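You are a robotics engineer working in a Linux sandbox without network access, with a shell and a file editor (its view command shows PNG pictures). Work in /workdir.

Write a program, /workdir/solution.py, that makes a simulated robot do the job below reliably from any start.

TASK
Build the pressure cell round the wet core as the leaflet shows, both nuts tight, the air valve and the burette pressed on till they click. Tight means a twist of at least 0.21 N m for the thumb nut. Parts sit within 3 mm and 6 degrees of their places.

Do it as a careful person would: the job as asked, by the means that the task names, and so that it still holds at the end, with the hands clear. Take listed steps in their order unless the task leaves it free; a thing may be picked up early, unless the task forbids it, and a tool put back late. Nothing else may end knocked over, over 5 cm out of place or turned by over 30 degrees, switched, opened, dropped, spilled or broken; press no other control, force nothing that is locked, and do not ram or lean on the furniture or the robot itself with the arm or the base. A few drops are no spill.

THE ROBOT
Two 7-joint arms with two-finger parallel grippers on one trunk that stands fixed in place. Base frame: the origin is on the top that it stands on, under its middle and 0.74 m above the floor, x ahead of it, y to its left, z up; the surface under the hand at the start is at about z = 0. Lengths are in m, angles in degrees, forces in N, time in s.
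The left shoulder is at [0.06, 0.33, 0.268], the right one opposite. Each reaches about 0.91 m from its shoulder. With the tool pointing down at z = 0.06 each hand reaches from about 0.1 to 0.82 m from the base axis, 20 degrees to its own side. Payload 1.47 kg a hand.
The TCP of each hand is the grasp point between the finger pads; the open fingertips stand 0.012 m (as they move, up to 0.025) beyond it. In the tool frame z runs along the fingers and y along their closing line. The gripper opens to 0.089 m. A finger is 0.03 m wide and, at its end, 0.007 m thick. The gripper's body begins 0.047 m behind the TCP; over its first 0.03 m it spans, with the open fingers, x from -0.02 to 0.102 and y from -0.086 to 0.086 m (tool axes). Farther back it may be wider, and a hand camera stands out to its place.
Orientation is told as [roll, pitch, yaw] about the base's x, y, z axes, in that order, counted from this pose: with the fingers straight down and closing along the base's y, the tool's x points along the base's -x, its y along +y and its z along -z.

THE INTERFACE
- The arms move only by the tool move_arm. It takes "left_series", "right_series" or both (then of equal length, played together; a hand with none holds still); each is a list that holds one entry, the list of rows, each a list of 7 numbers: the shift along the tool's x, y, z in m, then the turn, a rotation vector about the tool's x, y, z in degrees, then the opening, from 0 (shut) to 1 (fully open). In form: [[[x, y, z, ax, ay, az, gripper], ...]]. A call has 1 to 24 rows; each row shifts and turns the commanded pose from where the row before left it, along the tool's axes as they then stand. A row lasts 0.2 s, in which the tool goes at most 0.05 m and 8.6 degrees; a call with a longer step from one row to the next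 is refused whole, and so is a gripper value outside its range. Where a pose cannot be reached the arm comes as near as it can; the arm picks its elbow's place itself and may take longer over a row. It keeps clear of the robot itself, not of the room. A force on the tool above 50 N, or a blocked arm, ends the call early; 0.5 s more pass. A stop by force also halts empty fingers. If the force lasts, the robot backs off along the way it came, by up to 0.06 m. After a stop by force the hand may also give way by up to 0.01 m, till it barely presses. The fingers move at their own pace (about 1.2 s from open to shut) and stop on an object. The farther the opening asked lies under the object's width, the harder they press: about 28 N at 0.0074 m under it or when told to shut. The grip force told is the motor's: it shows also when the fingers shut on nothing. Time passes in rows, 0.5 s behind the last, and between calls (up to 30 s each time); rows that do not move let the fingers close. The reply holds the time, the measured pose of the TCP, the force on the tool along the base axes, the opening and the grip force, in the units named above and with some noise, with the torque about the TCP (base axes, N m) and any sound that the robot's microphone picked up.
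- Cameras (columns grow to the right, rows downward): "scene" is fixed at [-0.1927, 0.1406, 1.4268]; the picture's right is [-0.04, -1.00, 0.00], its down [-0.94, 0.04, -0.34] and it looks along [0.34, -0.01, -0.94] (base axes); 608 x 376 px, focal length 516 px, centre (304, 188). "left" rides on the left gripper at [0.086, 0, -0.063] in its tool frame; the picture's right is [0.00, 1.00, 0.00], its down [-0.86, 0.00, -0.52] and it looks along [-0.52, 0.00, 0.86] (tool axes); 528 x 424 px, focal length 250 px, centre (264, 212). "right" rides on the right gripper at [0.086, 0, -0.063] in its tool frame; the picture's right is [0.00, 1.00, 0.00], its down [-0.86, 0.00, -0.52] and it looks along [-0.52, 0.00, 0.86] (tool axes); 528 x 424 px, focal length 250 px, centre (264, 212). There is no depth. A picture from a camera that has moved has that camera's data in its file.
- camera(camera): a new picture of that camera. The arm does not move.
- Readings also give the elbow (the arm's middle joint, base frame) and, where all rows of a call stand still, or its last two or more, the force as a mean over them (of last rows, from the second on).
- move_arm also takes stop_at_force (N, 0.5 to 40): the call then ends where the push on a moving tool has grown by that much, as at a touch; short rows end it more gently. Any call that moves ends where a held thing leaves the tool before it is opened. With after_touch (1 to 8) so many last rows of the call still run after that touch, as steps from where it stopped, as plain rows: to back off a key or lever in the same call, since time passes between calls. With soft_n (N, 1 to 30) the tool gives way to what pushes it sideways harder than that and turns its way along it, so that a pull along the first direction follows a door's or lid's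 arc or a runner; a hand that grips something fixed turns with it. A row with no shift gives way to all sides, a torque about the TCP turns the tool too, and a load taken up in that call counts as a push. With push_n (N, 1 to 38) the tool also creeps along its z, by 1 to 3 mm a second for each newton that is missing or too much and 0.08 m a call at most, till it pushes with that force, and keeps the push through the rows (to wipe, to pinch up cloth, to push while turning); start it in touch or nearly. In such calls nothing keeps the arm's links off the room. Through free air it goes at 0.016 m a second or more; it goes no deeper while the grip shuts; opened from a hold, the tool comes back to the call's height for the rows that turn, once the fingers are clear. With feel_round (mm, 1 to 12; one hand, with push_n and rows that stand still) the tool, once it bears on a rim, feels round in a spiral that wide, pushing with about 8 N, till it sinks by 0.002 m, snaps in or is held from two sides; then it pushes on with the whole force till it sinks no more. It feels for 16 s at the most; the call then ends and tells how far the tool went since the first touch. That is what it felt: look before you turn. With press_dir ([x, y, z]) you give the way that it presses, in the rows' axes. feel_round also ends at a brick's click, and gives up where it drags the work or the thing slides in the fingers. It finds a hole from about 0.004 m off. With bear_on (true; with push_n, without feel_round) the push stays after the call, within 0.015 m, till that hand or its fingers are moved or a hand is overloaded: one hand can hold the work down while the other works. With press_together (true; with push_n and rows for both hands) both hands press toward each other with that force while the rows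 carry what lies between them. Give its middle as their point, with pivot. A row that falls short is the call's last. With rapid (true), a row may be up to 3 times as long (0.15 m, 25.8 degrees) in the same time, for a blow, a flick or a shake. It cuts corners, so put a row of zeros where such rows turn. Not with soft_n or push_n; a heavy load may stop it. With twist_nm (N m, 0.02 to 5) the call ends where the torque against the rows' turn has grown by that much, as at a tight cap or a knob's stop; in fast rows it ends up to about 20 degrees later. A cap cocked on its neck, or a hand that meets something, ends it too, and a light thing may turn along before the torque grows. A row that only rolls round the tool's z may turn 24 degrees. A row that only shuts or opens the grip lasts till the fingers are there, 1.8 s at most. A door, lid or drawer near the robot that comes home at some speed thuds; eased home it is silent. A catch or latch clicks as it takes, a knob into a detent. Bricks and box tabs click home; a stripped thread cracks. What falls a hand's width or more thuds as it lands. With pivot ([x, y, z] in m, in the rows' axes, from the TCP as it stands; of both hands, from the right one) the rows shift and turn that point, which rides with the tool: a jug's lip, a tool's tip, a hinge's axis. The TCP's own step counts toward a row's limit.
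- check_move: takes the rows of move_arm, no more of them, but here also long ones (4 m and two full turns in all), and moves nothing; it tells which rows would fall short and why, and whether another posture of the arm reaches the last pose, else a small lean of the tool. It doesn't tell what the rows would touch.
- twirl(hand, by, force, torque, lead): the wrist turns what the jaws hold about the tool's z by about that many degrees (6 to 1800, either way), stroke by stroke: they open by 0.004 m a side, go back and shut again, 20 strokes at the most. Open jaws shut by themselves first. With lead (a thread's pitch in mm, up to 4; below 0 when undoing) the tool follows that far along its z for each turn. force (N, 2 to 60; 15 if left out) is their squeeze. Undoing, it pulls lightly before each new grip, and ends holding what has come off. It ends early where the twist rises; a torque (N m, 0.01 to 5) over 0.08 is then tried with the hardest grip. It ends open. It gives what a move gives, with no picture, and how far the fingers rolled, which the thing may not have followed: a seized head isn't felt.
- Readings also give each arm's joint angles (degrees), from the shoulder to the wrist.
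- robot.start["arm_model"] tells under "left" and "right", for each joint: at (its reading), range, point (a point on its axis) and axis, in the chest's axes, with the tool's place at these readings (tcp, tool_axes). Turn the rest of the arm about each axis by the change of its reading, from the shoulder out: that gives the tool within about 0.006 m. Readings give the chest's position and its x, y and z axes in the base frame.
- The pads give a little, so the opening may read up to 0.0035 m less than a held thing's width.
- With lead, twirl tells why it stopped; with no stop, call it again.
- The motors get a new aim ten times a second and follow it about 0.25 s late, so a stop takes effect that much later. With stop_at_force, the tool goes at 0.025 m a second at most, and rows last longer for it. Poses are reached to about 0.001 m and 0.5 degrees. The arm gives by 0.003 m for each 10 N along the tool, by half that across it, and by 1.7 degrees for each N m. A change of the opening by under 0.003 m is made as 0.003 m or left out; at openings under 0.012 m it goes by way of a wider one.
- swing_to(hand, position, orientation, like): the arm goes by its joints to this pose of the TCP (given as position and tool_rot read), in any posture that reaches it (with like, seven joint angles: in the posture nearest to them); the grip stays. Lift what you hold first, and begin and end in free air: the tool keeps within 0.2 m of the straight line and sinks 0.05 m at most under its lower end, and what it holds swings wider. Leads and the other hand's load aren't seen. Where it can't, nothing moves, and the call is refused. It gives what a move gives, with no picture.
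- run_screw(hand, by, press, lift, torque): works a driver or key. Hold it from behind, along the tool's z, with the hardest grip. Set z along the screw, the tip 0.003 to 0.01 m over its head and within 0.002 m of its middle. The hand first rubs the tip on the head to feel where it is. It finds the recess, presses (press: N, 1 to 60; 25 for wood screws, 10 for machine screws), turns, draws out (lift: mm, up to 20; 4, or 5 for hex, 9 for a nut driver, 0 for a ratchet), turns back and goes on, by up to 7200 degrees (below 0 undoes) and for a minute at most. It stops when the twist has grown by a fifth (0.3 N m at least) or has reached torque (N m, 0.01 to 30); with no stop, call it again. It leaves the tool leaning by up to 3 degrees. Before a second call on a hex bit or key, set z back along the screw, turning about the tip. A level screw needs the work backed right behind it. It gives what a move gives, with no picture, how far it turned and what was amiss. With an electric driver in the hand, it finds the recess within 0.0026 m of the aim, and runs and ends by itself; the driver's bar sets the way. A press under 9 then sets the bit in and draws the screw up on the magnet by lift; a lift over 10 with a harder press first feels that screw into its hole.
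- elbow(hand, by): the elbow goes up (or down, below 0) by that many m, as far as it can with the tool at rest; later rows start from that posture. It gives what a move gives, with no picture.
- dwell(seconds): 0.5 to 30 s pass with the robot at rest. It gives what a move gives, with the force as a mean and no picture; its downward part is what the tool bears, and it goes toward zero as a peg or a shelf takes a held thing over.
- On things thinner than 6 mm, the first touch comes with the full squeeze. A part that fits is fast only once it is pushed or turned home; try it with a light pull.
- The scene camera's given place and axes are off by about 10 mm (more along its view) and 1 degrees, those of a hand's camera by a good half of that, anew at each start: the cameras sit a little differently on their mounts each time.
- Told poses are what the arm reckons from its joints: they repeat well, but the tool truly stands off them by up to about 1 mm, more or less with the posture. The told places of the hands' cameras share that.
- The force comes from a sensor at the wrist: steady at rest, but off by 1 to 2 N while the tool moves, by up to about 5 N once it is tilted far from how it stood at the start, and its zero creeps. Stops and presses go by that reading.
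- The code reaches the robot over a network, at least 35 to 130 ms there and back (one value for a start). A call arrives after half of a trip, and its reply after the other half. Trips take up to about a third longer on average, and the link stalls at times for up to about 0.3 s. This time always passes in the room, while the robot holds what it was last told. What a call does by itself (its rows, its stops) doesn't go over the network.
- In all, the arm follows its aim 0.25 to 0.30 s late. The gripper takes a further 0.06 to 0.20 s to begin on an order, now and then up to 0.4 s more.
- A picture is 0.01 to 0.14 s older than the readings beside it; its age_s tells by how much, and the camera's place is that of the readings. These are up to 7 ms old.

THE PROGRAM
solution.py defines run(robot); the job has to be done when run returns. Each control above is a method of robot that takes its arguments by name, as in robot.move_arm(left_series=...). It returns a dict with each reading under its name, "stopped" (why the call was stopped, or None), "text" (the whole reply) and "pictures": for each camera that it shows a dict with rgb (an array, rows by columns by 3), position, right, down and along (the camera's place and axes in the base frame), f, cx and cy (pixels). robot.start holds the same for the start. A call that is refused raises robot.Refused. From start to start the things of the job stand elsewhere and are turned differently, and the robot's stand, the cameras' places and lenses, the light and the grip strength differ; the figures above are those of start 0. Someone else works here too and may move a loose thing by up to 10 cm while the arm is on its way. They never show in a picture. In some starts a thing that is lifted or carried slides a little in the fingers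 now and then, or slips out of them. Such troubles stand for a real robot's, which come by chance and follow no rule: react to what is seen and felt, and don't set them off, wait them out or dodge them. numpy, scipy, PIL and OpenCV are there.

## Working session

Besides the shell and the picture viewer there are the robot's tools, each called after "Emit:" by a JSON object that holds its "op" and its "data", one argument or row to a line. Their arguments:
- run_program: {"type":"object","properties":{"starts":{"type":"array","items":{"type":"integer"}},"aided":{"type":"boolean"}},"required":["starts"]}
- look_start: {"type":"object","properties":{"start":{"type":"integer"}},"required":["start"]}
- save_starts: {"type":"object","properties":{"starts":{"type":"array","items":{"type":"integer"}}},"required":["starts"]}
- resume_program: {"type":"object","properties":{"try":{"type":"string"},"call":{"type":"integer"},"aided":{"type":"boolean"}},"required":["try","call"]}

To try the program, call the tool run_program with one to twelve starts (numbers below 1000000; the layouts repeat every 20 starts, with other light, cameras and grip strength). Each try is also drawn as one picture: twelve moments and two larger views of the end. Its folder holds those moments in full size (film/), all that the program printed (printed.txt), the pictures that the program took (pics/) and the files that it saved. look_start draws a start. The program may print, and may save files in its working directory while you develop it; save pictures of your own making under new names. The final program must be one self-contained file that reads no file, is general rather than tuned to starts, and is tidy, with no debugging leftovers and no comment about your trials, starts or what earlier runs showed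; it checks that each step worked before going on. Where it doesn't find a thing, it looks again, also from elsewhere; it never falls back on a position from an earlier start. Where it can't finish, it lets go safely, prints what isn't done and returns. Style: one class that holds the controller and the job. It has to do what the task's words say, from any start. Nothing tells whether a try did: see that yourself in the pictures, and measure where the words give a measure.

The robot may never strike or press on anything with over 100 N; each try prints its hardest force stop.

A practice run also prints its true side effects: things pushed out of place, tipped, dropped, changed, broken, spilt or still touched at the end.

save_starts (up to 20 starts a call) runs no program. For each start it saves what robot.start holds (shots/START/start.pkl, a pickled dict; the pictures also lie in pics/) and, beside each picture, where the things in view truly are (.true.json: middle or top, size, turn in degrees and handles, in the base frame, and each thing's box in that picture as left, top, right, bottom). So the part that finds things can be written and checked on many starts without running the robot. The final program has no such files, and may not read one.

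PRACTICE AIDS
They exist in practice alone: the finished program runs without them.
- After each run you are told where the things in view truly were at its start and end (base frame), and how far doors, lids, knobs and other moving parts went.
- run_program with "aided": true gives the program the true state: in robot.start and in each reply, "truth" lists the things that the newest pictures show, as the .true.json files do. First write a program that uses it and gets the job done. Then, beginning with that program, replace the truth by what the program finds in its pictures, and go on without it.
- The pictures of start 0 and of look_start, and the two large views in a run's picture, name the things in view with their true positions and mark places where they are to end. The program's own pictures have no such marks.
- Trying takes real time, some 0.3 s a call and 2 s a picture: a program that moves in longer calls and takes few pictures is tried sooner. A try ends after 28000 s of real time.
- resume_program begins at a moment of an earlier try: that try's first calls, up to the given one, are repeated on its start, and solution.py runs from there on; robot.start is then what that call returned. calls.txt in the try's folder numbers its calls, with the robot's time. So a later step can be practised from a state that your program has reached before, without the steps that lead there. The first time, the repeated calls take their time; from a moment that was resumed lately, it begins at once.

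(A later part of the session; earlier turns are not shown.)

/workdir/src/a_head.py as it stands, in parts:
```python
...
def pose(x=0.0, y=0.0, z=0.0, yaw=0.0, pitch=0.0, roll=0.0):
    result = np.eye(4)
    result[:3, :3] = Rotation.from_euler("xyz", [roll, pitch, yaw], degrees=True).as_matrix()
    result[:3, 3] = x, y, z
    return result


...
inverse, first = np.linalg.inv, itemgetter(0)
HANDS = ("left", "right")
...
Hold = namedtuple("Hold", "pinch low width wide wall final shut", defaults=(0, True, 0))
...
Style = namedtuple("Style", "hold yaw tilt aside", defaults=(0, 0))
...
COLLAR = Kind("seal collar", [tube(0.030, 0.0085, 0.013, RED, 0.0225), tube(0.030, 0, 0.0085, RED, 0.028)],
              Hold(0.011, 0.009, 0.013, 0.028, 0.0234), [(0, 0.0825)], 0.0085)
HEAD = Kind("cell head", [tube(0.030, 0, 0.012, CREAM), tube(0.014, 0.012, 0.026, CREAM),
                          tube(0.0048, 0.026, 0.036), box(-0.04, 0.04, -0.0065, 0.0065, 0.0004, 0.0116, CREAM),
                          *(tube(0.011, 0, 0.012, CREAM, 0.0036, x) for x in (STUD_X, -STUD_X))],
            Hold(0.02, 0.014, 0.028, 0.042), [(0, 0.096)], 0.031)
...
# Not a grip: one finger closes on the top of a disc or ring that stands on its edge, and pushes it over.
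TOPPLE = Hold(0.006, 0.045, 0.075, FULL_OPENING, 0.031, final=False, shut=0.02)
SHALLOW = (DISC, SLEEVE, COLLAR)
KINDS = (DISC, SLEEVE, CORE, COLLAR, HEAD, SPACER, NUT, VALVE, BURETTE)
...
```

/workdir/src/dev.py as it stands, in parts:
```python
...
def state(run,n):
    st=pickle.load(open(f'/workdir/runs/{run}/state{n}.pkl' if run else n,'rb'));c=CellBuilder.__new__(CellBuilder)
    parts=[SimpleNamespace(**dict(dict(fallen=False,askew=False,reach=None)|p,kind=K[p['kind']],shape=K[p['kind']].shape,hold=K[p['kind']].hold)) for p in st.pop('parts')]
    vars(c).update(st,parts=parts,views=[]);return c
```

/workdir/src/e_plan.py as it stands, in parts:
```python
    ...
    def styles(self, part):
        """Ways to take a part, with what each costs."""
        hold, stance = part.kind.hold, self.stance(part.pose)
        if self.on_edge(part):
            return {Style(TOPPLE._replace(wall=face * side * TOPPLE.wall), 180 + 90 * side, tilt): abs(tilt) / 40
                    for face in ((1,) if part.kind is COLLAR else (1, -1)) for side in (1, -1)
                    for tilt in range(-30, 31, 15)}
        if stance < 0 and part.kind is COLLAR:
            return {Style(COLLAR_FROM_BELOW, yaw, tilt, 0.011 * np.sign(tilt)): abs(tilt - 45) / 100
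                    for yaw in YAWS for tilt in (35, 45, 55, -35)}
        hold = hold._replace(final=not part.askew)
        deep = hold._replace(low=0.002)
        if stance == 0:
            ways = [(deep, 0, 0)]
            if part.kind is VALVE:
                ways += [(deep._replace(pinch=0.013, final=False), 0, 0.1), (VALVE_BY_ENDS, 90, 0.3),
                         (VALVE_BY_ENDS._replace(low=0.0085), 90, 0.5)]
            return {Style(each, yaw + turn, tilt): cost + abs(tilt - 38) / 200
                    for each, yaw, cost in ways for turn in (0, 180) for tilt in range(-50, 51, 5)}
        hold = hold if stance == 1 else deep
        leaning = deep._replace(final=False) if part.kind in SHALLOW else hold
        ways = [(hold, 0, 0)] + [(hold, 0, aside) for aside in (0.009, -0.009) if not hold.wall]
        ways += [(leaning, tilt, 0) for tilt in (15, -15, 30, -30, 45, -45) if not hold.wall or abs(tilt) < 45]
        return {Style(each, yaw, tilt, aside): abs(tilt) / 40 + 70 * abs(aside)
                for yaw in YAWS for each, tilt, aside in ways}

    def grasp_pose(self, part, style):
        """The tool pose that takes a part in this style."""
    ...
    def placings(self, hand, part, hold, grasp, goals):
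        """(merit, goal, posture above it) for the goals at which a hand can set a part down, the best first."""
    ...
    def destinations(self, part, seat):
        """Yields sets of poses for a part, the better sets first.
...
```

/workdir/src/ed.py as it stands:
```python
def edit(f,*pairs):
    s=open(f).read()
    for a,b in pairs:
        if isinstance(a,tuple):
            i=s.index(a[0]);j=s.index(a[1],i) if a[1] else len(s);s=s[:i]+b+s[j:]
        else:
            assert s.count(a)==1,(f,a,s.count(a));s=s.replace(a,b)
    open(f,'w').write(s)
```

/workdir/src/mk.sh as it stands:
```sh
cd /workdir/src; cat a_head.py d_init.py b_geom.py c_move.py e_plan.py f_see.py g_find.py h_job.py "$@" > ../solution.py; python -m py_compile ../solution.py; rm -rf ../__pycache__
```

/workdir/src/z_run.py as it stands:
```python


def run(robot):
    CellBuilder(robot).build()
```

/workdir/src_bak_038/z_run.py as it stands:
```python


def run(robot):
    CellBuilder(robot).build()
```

View /workdir/v/m.png

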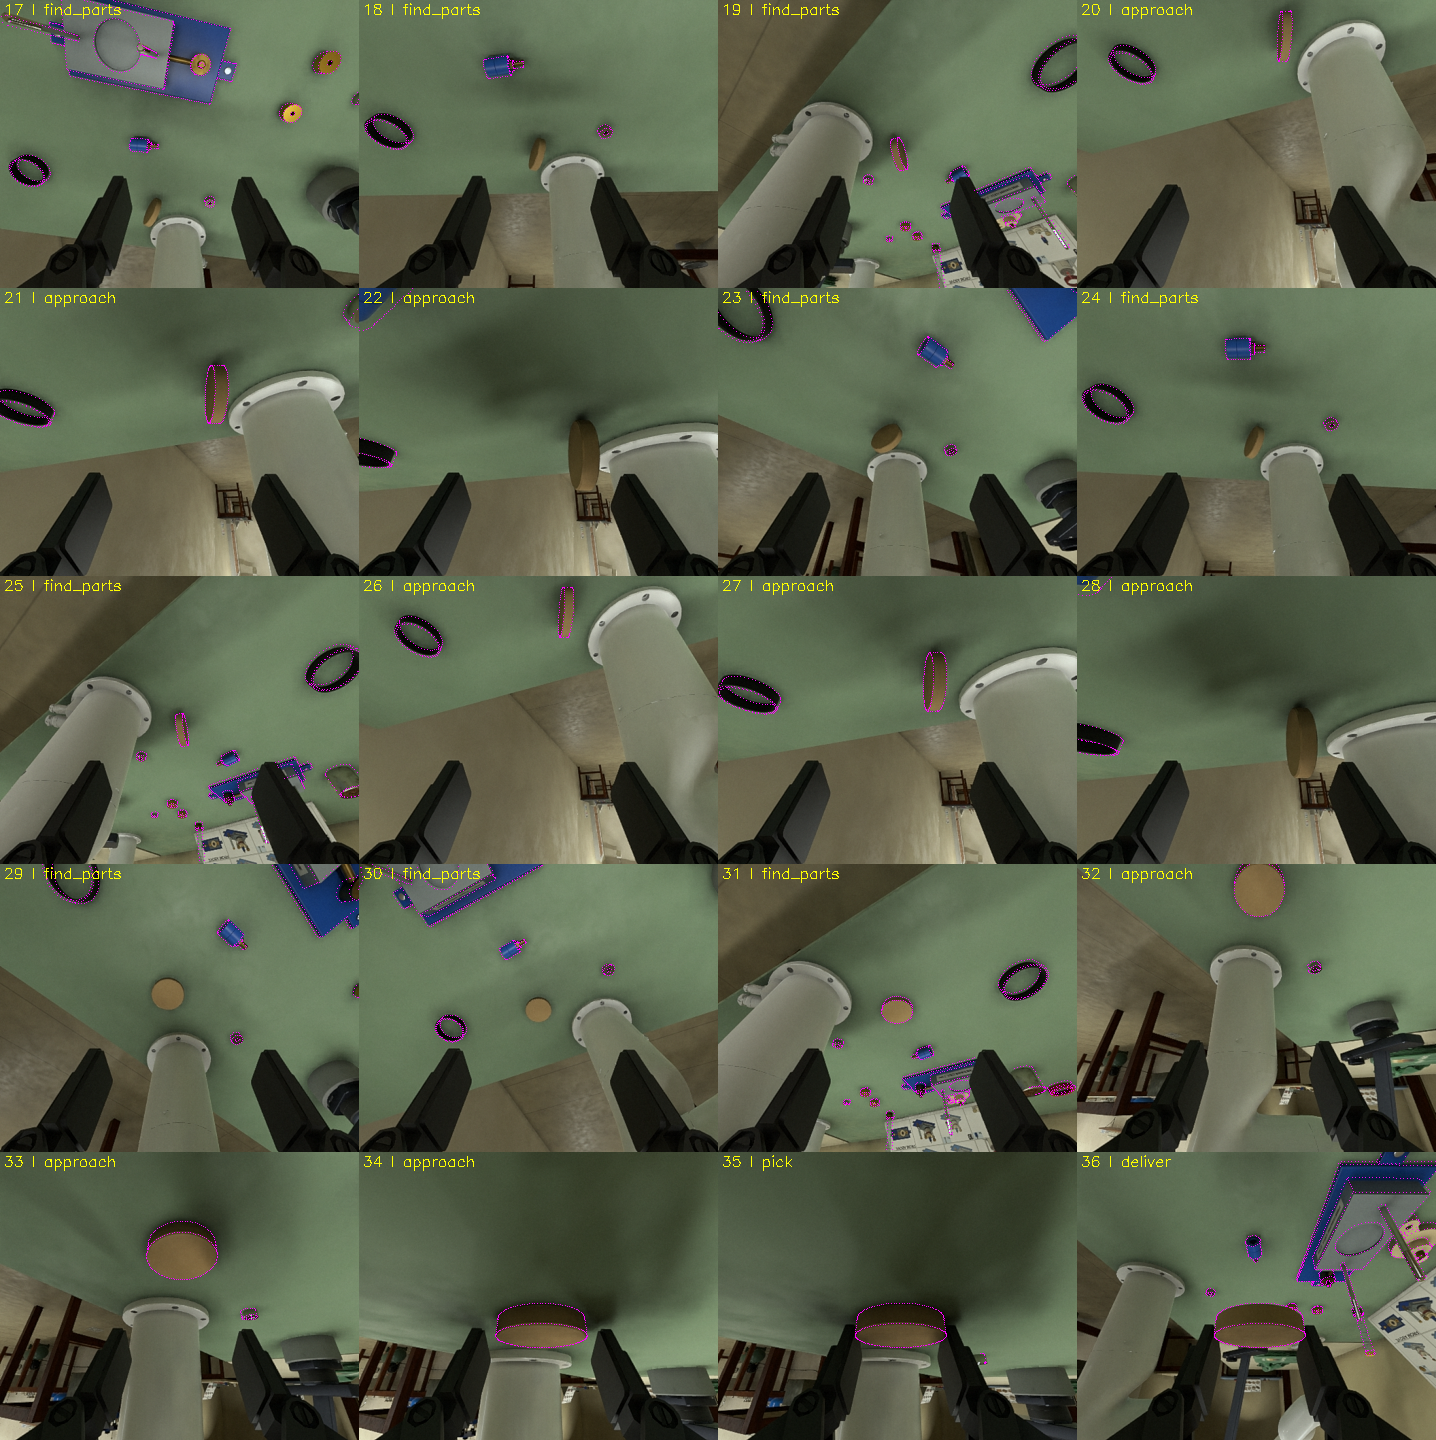

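```bash
cd /workdir/src; python - <<'E'
from ed import edit
edit('a_head.py',('TOPPLE = Hold(0.006, 0.045,','TOPPLE = Hold(0.006, 0.043,'))
edit('e_plan.py',
(('''            return {Style(TOPPLE._replace(''','        if stance < 0 and part.kind is COLLAR'),
'''            return {Style(TOPPLE._replace(low=TOPPLE.low - abs(tilt) / 3000, wall=face * side * TOPPLE.wall),
                          180 + 90 * side, tilt): abs(tilt) / 40 for tilt in range(-30, 31, 15)
                    for side in (1, -1) for face in ((1,) if part.kind is COLLAR else (1, -1))}
'''))
E
cat > t55.py <<'E'
from dev import *
import glob
rng=np.random.default_rng(1)
for f in sorted(glob.glob('room*.pkl')):
    c=state(None,f);out=[]
    for p in c.parts: p.shape=p.kind.shape
    done=[]
    for k in KINDS:
        for p,(x,z) in zip([p for p in c.parts if p.kind is k],k.seats):
            seat=c.base@pose(x,0,z);p.pose=pose(0.4,0.3);g0=inverse(c.grasp_pose(p,Style(k.hold,0)))@p.pose;goals=next(c.destinations(p,seat));n=[]
            for i in range(6):
                for q,S in done: q.pose=pose(*(i>0)*rng.uniform([-.002,-.002,0],[.002,.002,.002]))@S
                g=pose(*(i>0)*rng.uniform(-1,1,3)*[.0015,.0015,.0012])@g0
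                n.append([len(c.placings(h,p,k.hold,g,goals)) for h in HANDS])
            n=np.array(n)
            if (n.sum(1)<3-2*(k is HEAD)).any() or ((n[0]>2)&(n.min(0)==0)).any(): out.append((k.name,n.tolist()))
            p.pose=seat;p.seated=True;done.append((p,seat))
    print(f,out,flush=True)
E
time python t55.py
```

```text
room40.pkl []
room41.pkl []
room42.pkl []
room43.pkl []
room44.pkl []
room45.pkl []
room46.pkl []
room47.pkl []
room48.pkl []
room49.pkl []
room51.pkl []
room52.pkl []
room53.pkl []
room54.pkl []
room55.pkl []
room56.pkl []
room57.pkl []
room58.pkl []
room59.pkl []
real	3m1.474s
user	2m43.008s
sys	0m17.800s
```

```bash
cd /workdir/src; cat mk.sh; sh mk.sh z_run.py; wc /workdir/solution.py; awk 'length>120' /workdir/solution.py | wc -l; ls
```

```text
cd /workdir/src; cat a_head.py d_init.py b_geom.py c_move.py e_plan.py f_see.py g_find.py h_job.py "$@" > ../solution.py; python -m py_compile ../solution.py; rm -rf ../__pycache__
 1424  9519 79217 /workdir/solution.py
0
a_head.py
an.py
b_geom.py
c_move.py
cal.pkl
d_init.py
dev.py
e_plan.py
ed.py
f_see.py
fake.py
g_find.py
h_job.py
mk.sh
o1.txt
o2.txt
old
ov.py
room40.pkl
room41.pkl
room42.pkl
room43.pkl
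room44.pkl
room45.pkl
room46.pkl
room47.pkl
room48.pkl
room49.pkl
room51.pkl
room52.pkl
room53.pkl
room54.pkl
room55.pkl
room56.pkl
room57.pkl
room58.pkl
room59.pkl
show.sh
t10.py
t11.py
t12.py
t13.py
t14.py
t15.py
t16.py
t17.py
t18.py
t19.py
t2.py
t20.py
t21.py
t22.py
t23.py
t24.py
t25.py
t26.py
t27.py
t28.py
t29.py
t3.py
t30.py
t31.py
t32.py
t33.py
t34.py
t35.py
t36.py
t37.py
t38.py
t39.py
t4.py
t40.py
t41.py
t42.py
t43.py
t44.py
t45.py
t46.py
t47.py
t48.py
t49.py
t5.py
t50.py
t51.py
t52.py
t53.py
t54.py
t55.py
t5lib.py
t6.py
t7.py
t8.py
t9.py
tones.pkl
tr.sh
x_collect.py
x_dev.py
x_exp.py
x_surv.py
z_run.py
```

```bash
cd /workdir; sed -n 1,420p solution.py
```

```text
"""Builds the pressure cell round the wet core, in the order of the leaflet.

Poses are 4x4 matrices in the base frame. A shape is a list of solids in its
own frame, and a body is a (pose, shape) pair. The same shapes serve to find
things in pictures and to keep the arms clear of them.
"""
import re
from collections import namedtuple
from dataclasses import make_dataclass
from itertools import chain, islice, product
from operator import itemgetter
from types import SimpleNamespace

import cv2
import numpy as np
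from scipy.sparse.csgraph import dijkstra
from scipy.spatial.transform import Rotation

Solid = namedtuple("Solid", "middle half bore paint")

# A pixel carries one bit for each paint that it may show. The ranges are those of
# its lightness, redness and blueness, as logarithms against the green table.
TABLE, PAPER, BLUE, GREY, TAN, CREAM, BRASS, YELLOW, RED, BLACK, SOIL, STEEL, ANY = (1 << bit for bit in range(13))
TONES = {PAPER: ((-0.3, 2), (0.08, 0.22), (0.06, 0.24)), BLUE: ((-3, 2), (-2, 0.12), (0.38, 3)),
         GREY: ((-1.5, 0.6), (0, 0.15), (0.1, 0.32)), TAN: ((-1.1, 0.5), (0.25, 0.42), (-0.34, -0.08)),
         CREAM: ((-0.8, 2), (0.13, 0.31), (-0.22, 0.1)), BRASS: ((-2, 2), (0.05, 0.55), (-3, -0.28)),
         RED: ((-3, 1), (0.68, 3), (-0.6, 0.3)), BLACK: ((-4, -0.65), (-0.2, 0.22), (-0.35, 0.3)),
         SOIL: ((-2, -0.3), (0.42, 0.7), (-0.55, -0.1)), STEEL: ((-1.4, 2), (0.05, 0.3), (-0.28, 0.32)),
         YELLOW: ((-1.2, 1), (0.15, 0.45), (-3, -0.4))}
GREENS = np.linspace(-0.24, 0.12, 37), np.linspace(-0.52, -0.16, 37)
CELL = 0.004
GROUND = np.stack(np.meshgrid(np.arange(-0.2, 1.0, CELL), np.arange(-0.6, 0.8, CELL), 0), -1)[:, :, 0]


def box(x0, x1, y0, y1, z0, z1, paint=ANY):
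    low, high = np.array([x0, y0, z0], float), np.array([x1, y1, z1], float)
    return Solid((low + high) / 2, abs(high - low) / 2, None, paint)


def tube(radius, z0, z1, paint=ANY, bore=0.0, x=0.0):
    return box(x - radius, x + radius, -radius, radius, z0, z1, paint)._replace(bore=bore)


def pose(x=0.0, y=0.0, z=0.0, yaw=0.0, pitch=0.0, roll=0.0):
    result = np.eye(4)
    result[:3, :3] = Rotation.from_euler("xyz", [roll, pitch, yaw], degrees=True).as_matrix()
    result[:3, 3] = x, y, z
    return result


def nudge(step):
    """The pose of a shift and a rotation vector."""
    result = np.eye(4)
    result[:3, :3] = Rotation.from_rotvec(step[3:]).as_matrix()
    result[:3, 3] = step[:3]
    return result


def carry(frame, points):
    return points @ np.swapaxes(frame[..., :3, :3], -1, -2) + frame[..., None, :3, 3]


def length(vectors):
    return np.linalg.norm(vectors, axis=-1)


def extent(shape):
    return max(length(solid.middle) + length(solid.half) for solid in shape)


def height(shape):
    return max(solid.middle[2] + solid.half[2] for solid in shape)


def heading(vector):
    return np.degrees(np.arctan2(vector[1], vector[0]))


def incline(frame):
    return np.degrees(np.arccos(np.clip(frame[2, 2], -1, 1)))


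def wrap(degrees):
    return (degrees + 180) % 360 - 180


def about(point, change):
    """A change of pose, taken about a point in the room's axes."""
    return pose(*point) @ change @ pose(*-point)


inverse, first = np.linalg.inv, itemgetter(0)

HANDS = ("left", "right")
DOWN = pose(pitch=180)
FULL_OPENING = 0.0889
YAWS = range(0, 360, 15)
ARM_BALLS, MOST_BUMPS = 27, 5
STUD_X, PORT_X = 0.0475, 0.106
THREAD_MM, FREE_RUN = 1.0, 1900
TWIST_ASKED, TWIST_ENOUGH = 0.3, 0.23
TAPS = [np.eye(4)] + [pose(yaw=360 * i / count) @ pose(radius) @ pose(yaw=-360 * i / count)
                      for radius, count in ((0.001, 6), (0.0019, 11), (0.0028, 16)) for i in range(count)]

REST = np.array([0.0, -52, 0, 107, 0, 125, 0])
SURVEY = (("right", 0.42, 0.08, 70), ("right", 0.13, -0.14, 170), ("left", 0.55, 0.28, -60),
          ("left", 0.28, 0.48, -120), ("left", 0.2, 0.15, -150))
WIDER_SURVEY = (("left", 0.72, 0.3, 0), ("left", 0.55, 0.55, 30), ("right", 0.3, -0.2, 100),
                ("right", 0.05, -0.12, 150), ("left", 0.1, 0.15, -120), ("right", 0.45, 0.1, 0))

FOOT = [tube(0.066, 0, 0.02), box(-0.125, -0.04, -0.055, 0.055, 0, 0.055)]
POST = [tube(0.046, 0, 0.04), box(-0.04, 0.04, -0.03, 0.03, 0.04, 0.085),
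        box(-0.125, 0.055, -0.026, 0.026, 0.085, 0.115), box(-0.02, 0.016, -0.017, 0.017, 0.115, 1.2)]
BASE = [box(-0.075, 0.1357, -0.05, 0.05, 0, 0.007, BLUE),
        box(-0.063, 0.063, -0.0385, 0.0385, 0.007, 0.033, GREY), tube(0.0284, 0.0328, 0.033, GREY),
        tube(0.013, 0.007, 0.026, x=PORT_X), tube(0.003, 0.026, 0.037, x=PORT_X),
        tube(0.003, 0.033, 0.126, x=STUD_X), tube(0.003, 0.033, 0.126, x=-STUD_X),
        box(-0.098, -0.075, -0.012, 0.012, 0, 0.004), box(0.1357, 0.1587, -0.012, 0.012, 0, 0.004)]
SHEET = [box(-0.21, 0.21, 0, 0.3, -0.002, 0, PAPER)]
SHEET_LEAN, SHEET_FOLD = pose(roll=62), pose(y=0.3, roll=-141)

# pinch: the height on the axis that the pads take; low: how far over the part's lowest point the fingertips
# stay; width and wide: the opening on it and round it; wall: how far off the axis a ring is taken;
# final: whether the part can go onto its seat in this hold, or only be shifted; shut: the opening asked to grip.
Hold = namedtuple("Hold", "pinch low width wide wall final shut", defaults=(0, True, 0))
# yaw: the side from which the tool comes; tilt: its lean about the closing line; aside: its shift along the pads.
Style = namedtuple("Style", "hold yaw tilt aside", defaults=(0, 0))
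# seats: (x, z) of its foot on the base; lead: how far over its seat it meets what it goes into or onto.
Kind = make_dataclass("Kind", "name shape hold seats lead".split(), eq=False)

DISC = Kind("porous disc", [tube(0.0268, 0, 0.0105, TAN)], Hold(0.008, 0.0055, 0.053, 0.067), [(0, 0.030)], 0.004)
SLEEVE = Kind("seal sleeve", [tube(0.030, 0, 0.0145, BLACK, 0.0278)],
              Hold(0.012, 0.0085, 0.007, 0.022, 0.0266), [(0, 0.034)], 0.0065)
CORE = Kind("wet core", [tube(0.0267, 0, 0.050, STEEL), tube(0.025, 0.0499, 0.0503, SOIL)],
            Hold(0.036, 0.024, 0.053, 0.067), [(0, 0.041)], 0.0075)
COLLAR = Kind("seal collar", [tube(0.030, 0.0085, 0.013, RED, 0.0225), tube(0.030, 0, 0.0085, RED, 0.028)],
              Hold(0.011, 0.009, 0.013, 0.028, 0.0234), [(0, 0.0825)], 0.0085)
HEAD = Kind("cell head", [tube(0.030, 0, 0.012, CREAM), tube(0.014, 0.012, 0.026, CREAM),
                          tube(0.0048, 0.026, 0.036), box(-0.04, 0.04, -0.0065, 0.0065, 0.0004, 0.0116, CREAM),
                          *(tube(0.011, 0, 0.012, CREAM, 0.0036, x) for x in (STUD_X, -STUD_X))],
            Hold(0.02, 0.014, 0.028, 0.042), [(0, 0.096)], 0.031)
SPACER = Kind("spacer", [tube(0.010, 0, 0.0098, STEEL, 0.004)],
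              Hold(0.007, 0.002, 0.020, 0.034), [(STUD_X, 0.108), (-STUD_X, 0.108)], 0.019)
NUT = Kind("thumb nut", [tube(0.014, 0.005, 0.016, BRASS, 0.0032), tube(0.007, 0, 0.005, BRASS, 0.0032)],
           Hold(0.010, 0.003, 0.027, 0.041), [(STUD_X, 0.124), (-STUD_X, 0.124)], 0.003)
VALVE = Kind("air valve", [tube(0.011, 0, 0.028, BLUE), tube(0.006, 0.028, 0.033, BRASS),
                           tube(0.0034, 0.033, 0.045, BRASS)], Hold(0.024, 0.008, 0.022, 0.036), [(0, 0.122)], 0.01)
BURETTE = Kind("burette", [tube(0.013, 0, 0.02, BRASS), tube(0.0085, 0.02, 0.12), tube(0.0096, 0.12, 0.128, YELLOW)],
               Hold(0.085, 0.068, 0.017, 0.04), [(PORT_X, 0.028)], 0.01)
VALVE_BY_ENDS = Hold(0.0225, 0.002, 0.045, 0.057, final=False)
COLLAR_FROM_BELOW = Hold(0.002, 0.0055, 0.004, 0.02, 0.0285, final=False)
# Not a grip: one finger closes on the top of a disc or ring that stands on its edge, and pushes it over.
TOPPLE = Hold(0.006, 0.043, 0.075, FULL_OPENING, 0.031, final=False, shut=0.02)
SHALLOW = (DISC, SLEEVE, COLLAR)
KINDS = (DISC, SLEEVE, CORE, COLLAR, HEAD, SPACER, NUT, VALVE, BURETTE)
CLICKING = (VALVE, BURETTE)
SEARCH_ORDER = (HEAD, CORE, DISC, COLLAR, SLEEVE, VALVE, BURETTE, NUT, SPACER)


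class Unfinished(Exception):
    """A step that could not be done."""


class CellBuilder:
    """The controller and the job."""

    def __init__(self, robot):
        self.robot, self.reply = robot, robot.start
        self.chest = np.array(robot.start["chest position"], float)
        self.arms = {}
        for hand, side in zip(HANDS, (1, -1)):
            model = robot.start["arm_model"][hand]
            self.arms[hand] = SimpleNamespace(
                model=model, side=side, shoulder=self.chest + model["point"][1], aim=self.tool(hand),
                opening=min(self.width(hand), FULL_OPENING), load=None, parked=False,
                mount=inverse(self.tool(hand)) @ self.camera_pose(robot.start["pictures"][hand]))
        self.greens = dict.fromkeys(("scene", *HANDS), 0)
        self.overview = self.make_view("scene", robot.start["pictures"]["scene"])
        self.base = self.leaflet = None
        self.table = np.ones(GROUND.shape[:2], bool)
        self.floor, self.clicked, self.bumps = 0.28, False, 0
        self.walls, self.views = [], []
        self.parts = [SimpleNamespace(kind=kind, shape=kind.shape, hold=kind.hold, pose=None, last=None, grasp=None,
                                      reach=None, fallen=False, askew=False, seated=False)
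                      for kind in SEARCH_ORDER for _ in kind.seats]

    @staticmethod
    def camera_pose(picture):
        result = pose(*picture["position"])
        axes = np.transpose([picture["right"], picture["down"], picture["along"]])
        result[:3, :3] = Rotation.from_matrix(axes).as_matrix()
        return result

    def fixtures(self):
        """The robot's own stand and, once it is found, the leaflet."""
        result = [(np.eye(4), POST)] + [(pose(*arm.shoulder[:2]), FOOT) for arm in self.arms.values()]
        if self.leaflet is not None:
            result += [(self.leaflet, SHEET), (self.leaflet @ SHEET_FOLD, SHEET)]
        return result

    def bodies(self, without=()):
        """What stands on the table, as far as it is known."""
        result = [(part.pose, part.shape) for part in self.parts
                  if part.pose is not None and part.grasp is None and not any(part is skipped for skipped in without)]
        return result + self.fixtures() + [(self.base, BASE)] * (self.base is not None)

    # ------------------------------------------------------------ geometry

    @staticmethod
    def distance(points, bodies):
        """Signed distance from each point to the nearest of the bodies."""
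        nearest = np.full(points.shape[:-1], 1.0)
        for frame, shape in bodies:
            local = (points - frame[:3, 3]) @ frame[:3, :3]
            near = length(local) < extent(shape) + 0.15
            local, least = local[near], nearest[near]
            for middle, half, bore, _ in shape:
                out = abs(local - middle)
                if bore is None:
                    out -= half
                else:
                    radius = length(out[:, :2])
                    side = np.maximum(radius - half[0], bore - radius if bore else -1)
                    out = np.stack([side, out[:, 2] - half[2]], -1)
                least = np.minimum(least, length(np.maximum(out, 0)) + np.minimum(out.max(-1), 0))
            nearest[near] = least
        return nearest

    @staticmethod
    def trace(eye, rays, bodies, grow=0.0):
        """After how many lengths each ray from the eye meets a body, grown by so much, and the paint there."""
        depths, paints = np.full(len(rays), np.inf), np.zeros(len(rays), np.uint16)
        units = rays / length(rays)[:, None]
        for frame, shape in bodies:
            origin = (eye - frame[:3, 3]) @ frame[:3, :3]
            passing = origin @ origin - (units @ (frame[:3, 3] - eye)) ** 2
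            near = np.flatnonzero(passing < (extent(shape) + abs(grow)) ** 2)
            ray = rays[near] @ frame[:3, :3] + 1e-12
            flat = (ray[:, :2] ** 2).sum(1)
            for middle, half, bore, paint in shape if len(near) else ():
                start = origin - middle
                a, b = (-half - grow - start) / ray, (half + grow - start) / ray
                enter, leave = np.maximum(np.minimum(a, b).max(1), 0), np.maximum(a, b).min(1)
                if bore is not None:
                    closest = -(ray[:, :2] @ start[:2]) / flat
                    miss = start[:2] @ start[:2] - closest ** 2 * flat
                    outer, inner = (np.sqrt(np.maximum(r * r - miss, 0) / flat)
                                    for r in (half[0] + grow, max(bore - grow, 0) if bore else 0))
                    enter, leave = np.maximum(enter, closest - outer), np.minimum(leave, closest + outer)
                    enter = np.where(abs(enter - closest) < inner, closest + inner, enter)
                hit = (enter < leave) & (enter < depths[near]) & (half.min() + grow > 0)
                depths[near[hit]], paints[near[hit]] = enter[hit], paint
        return depths, paints

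    @staticmethod
    def balls(shape):
        """Rows of (x, y, z, radius) that roughly fill a shape."""
        rows = []
        for middle, half, bore, _ in shape:
            radius = half.min()
            spans = [np.linspace(radius - h, h - radius, int(np.ceil(1.2 * (h / radius - 1))) + 1) for h in half]
            rows += [[*(middle + at), radius] for at in product(*spans)
                     if bore is None or np.hypot(*at[:2]) <= half[0] - radius + 0.002]
        return np.array(rows)

    @staticmethod
    def fingertip(opening):
        """How far the fingertips stand beyond the TCP."""
        return np.sqrt(0.055 ** 2 - (opening / 2 - 0.009) ** 2) - 0.03

    def finger_shape(self, opening):
        pad, tip = opening / 2, self.fingertip(opening)
        return [solid for side in (-1, 1) for solid in (
            box(-0.015, 0.015, side * pad, side * (pad + 0.007), tip - 0.016, tip),
            box(-0.015, 0.015, side * pad, side * (pad + 0.0135), tip - 0.055, tip - 0.014),
            box(-0.016, 0.016, side * (pad + 0.006), side * (pad + 0.028), tip - 0.07, tip - 0.042),
            box(-0.016, 0.016, side * (pad + 0.012), side * (pad + 0.045), -0.085, -0.042))]

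    def hand_shape(self, hand, opening):
        x, y, z = self.arms[hand].mount[:3, 3]
        return self.finger_shape(opening) + [
            box(-0.023, 0.035, -0.052, 0.052, -0.067, -0.046), box(-0.023, 0.029, -0.052, 0.052, -0.1, -0.047),
            box(-0.038, 0.038, -0.04, 0.04, -0.17, -0.085), box(-0.058, -0.03, -0.019, 0.019, -0.122, -0.08),
            box(0.03, x, -0.012, 0.012, -0.14, -0.1),
            box(x - 0.02, x + 0.025, y - 0.025, y + 0.025, z - 0.045, z + 0.012)]

    # ---------------------------------------------------------- kinematics

    def forward(self, hand, joints):
        """Tool poses, joint axes and points on these axes for rows of joint angles."""
        model = self.arms[hand].model
        turn = np.tile(np.eye(3), (len(joints), 1, 1))
        shift = np.tile(self.chest, (len(joints), 1))
        axes, points = [], []
        for axis, point, angle in zip(model["axis"], model["point"], np.radians(joints - model["at"]).T):
            axes.append(turn @ axis)
            points.append(turn @ point + shift)
            turn = Rotation.from_rotvec(axes[-1] * angle[:, None]).as_matrix() @ turn
            shift = points[-1] - turn @ point
        tool = np.tile(np.eye(4), (len(joints), 1, 1))
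        tool[:, :3, :3] = turn @ np.transpose(model["tool_axes"])
        tool[:, :3, 3] = turn @ model["tcp"] + shift
        return tool, np.stack(axes, 1), np.stack(points, 1)

    def postures(self, hand, goals, seeds=None):
        """Joint angles with the elbow up for each tool pose; NaN where there are none."""
        arm, goals = self.arms[hand], np.array(goals)
        low, high = np.transpose(arm.model["range"])
        result = np.full((len(goals), 7), np.nan)
        for forearm in (0, 70, -70) if seeds is None else (None,):
            todo = np.isnan(result[:, 0]) & ((not forearm) | (goals[:, 2, 2] > -0.99))
            goal = goals[todo]
            if not len(goal):
                continue
            if seeds is None:
                wrist = goal[:, :3, 3] - 0.25 * goal[:, :3, 2] - arm.shoulder
                joints = np.tile([0.0, 0, 0, 110, forearm, 70, 0], (len(goal), 1))
                joints[:, 0] = -arm.side * heading(wrist.T)
                twist = np.swapaxes(self.forward(hand, joints)[0], 1, 2)[:, :3, :3] @ goal[:, :3, :3]
                joints[:, 6] = heading(twist[:, :2, 1].T) - 90
                joints[:, 6] *= -arm.side
            else:
                joints = np.nan_to_num(seeds)
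            for _ in range(30):
                tool, axes, points = self.forward(hand, joints)
                turn = Rotation.from_matrix(goal[:, :3, :3] @ np.swapaxes(tool[:, :3, :3], 1, 2)).as_rotvec()
                error = np.hstack([goal[:, :3, 3] - tool[:, :3, 3], 0.3 * turn])
                if length(error).max() < 2e-4:
                    break
                slope = np.concatenate([np.cross(axes, tool[:, None, :3, 3] - points), 0.3 * axes], -1)
                slope[:, 2] = 0
                step = slope @ np.linalg.solve(np.swapaxes(slope, 1, 2) @ slope + 1e-4 * np.eye(6), error[..., None])
                joints += np.degrees(step[..., 0] / np.maximum(abs(step).max(1) / 0.5, 1))
            if seeds is None:
                joints = wrap(joints)
            good = (length(error) < 1e-3) & (joints > low + 4).all(1) & (joints < high - 4).all(1)
            good &= (joints[:, 3] > 28) & (abs(joints[:, 4]) < 115)
            result[np.flatnonzero(todo)[good]] = joints[good]
        return result

    def arm_balls(self, hand, joints, opening, load=None):
        """Ball middles for each posture, and radii, from the arm's foot out to the fingers and their load."""
        tool, axes, points = self.forward(hand, joints)
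        side, along = self.arms[hand].side, tool[:, :3, 2]
        shoulder, elbow, wrist, flange = (points[:, i] for i in (1, 3, 5, 6))
        upper = (points[:, 2] - shoulder) / 0.293
        fore = axes[:, 4] * np.sign((axes[:, 4] * (wrist - elbow)).sum(1))[:, None]
        bulge1, bulge3, bulge5 = -0.07 * side * axes[:, 1], 0.075 * side * axes[:, 3], 0.055 * side * axes[:, 5]
        links = [(shoulder * [1, 1, 0], shoulder, 6, 0.052),
                 (shoulder + bulge1, shoulder + bulge1 + 0.12 * upper, 3, 0.05),
                 (shoulder + 0.14 * upper, shoulder + 0.24 * upper, 3, 0.05),
                 (elbow, elbow + bulge3, 2, 0.046),
                 (wrist - 0.25 * fore + bulge3, wrist - 0.25 * fore, 2, 0.046),
                 (wrist - 0.2 * fore, wrist - 0.15 * fore, 2, 0.044),
                 (wrist - 0.1 * fore + bulge5, wrist + bulge5, 3, 0.04),
                 (wrist, flange - 0.11 * along, 2, 0.046),
                 (flange - 0.06 * along, flange + 0.06 * along, 4, 0.042)]
        gripper = self.balls(self.hand_shape(hand, opening))
        middles = [np.linspace(a, b, count, axis=1) for a, b, count, _ in links] + [carry(tool, gripper[:, :3])]
        radii = [np.full(count, radius) for _, _, count, radius in links] + [gripper[:, 3]]
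        if load:
            filling = self.balls(load[1])
            middles.append(carry(tool @ load[0], filling[:, :3]))
            radii.append(filling[:, 3])
        return np.concatenate(middles, 1), np.concatenate(radii)

    @staticmethod
    def ball_gap(middles, radii, other_middles, other_radii):
        squares = ((middles ** 2).sum(-1)[..., None] + (other_middles ** 2).sum(-1)[..., None, :]
                   - 2 * middles @ np.swapaxes(other_middles, -1, -2))
        return (np.sqrt(np.maximum(squares, 0)) - radii[:, None] - other_radii).min((-1, -2))

    def clearance(self, hand, joints, opening, load=None, without=(), planning=False, floor=0.0):
        """The least gap to the room, the things and the robot itself in each posture; -1 for none.

        Down at the work, where no floor is given, the fingers' gaps count threefold.
        In planning, the other arm is taken to be parked.
        """
        result = np.full(len(joints), -1.0)
        valid = ~np.isnan(joints).any(1)
        if not valid.any():
            return result
        middles, radii = self.arm_balls(hand, joints[valid], opening, load)
        moving, slim = middles[:, 6:], radii[6:] < 0.009
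        gaps = self.distance(moving, self.bodies(without))
        for normal, offset in self.walls:
            gaps = np.minimum(gaps, offset - moving[..., :2] @ normal)
        gaps[:, 6:] = np.minimum(gaps, moving[..., 2] - floor + 0.05 * slim)[:, 6:]
        gaps -= radii[6:]
        gaps[:, slim] *= 1 if floor else 3
        own = self.ball_gap(middles[:, 18:], radii[18:], middles[:, :12], radii[:12])
        other = self.other(hand)
        posture = REST if planning and not self.arms[other].parked else self.joints(other)
        other_middles, other_radii = self.arm_balls(other, posture[None], self.arms[other].opening)
        foreign = self.ball_gap(middles, radii, other_middles[0], other_radii)
        result[valid] = np.minimum(gaps.min(1), np.minimum(own, foreign - 0.03))
        return result

    # -------------------------------------------------------------- motion

    @staticmethod
    def other(hand):
        return HANDS[hand == "left"]

    def read(self, hand, name):
        return np.array(self.reply[f"{hand}_{name}"], float)

    def tool(self, hand):
        roll, pitch, yaw = self.read(hand, "tool_rot")
        return pose(*self.read(hand, "position"), yaw, pitch, roll) @ DOWN

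    def joints(self, hand):
        return self.read(hand, "joint angles")

    def rows_to(self, hand, goal, step, start=None):
        arm = self.arms[hand]
        change = inverse(arm.aim if start is None else start) @ goal
        turn = Rotation.from_matrix(change[:3, :3]).as_rotvec()
        count = int(np.ceil(max(length(change[:3, 3]) / step, np.degrees(length(turn)) / 8, 1)))
        shifts = Rotation.from_rotvec(-np.outer(np.arange(count) / count, turn)).apply(change[:3, 3] / count)
```

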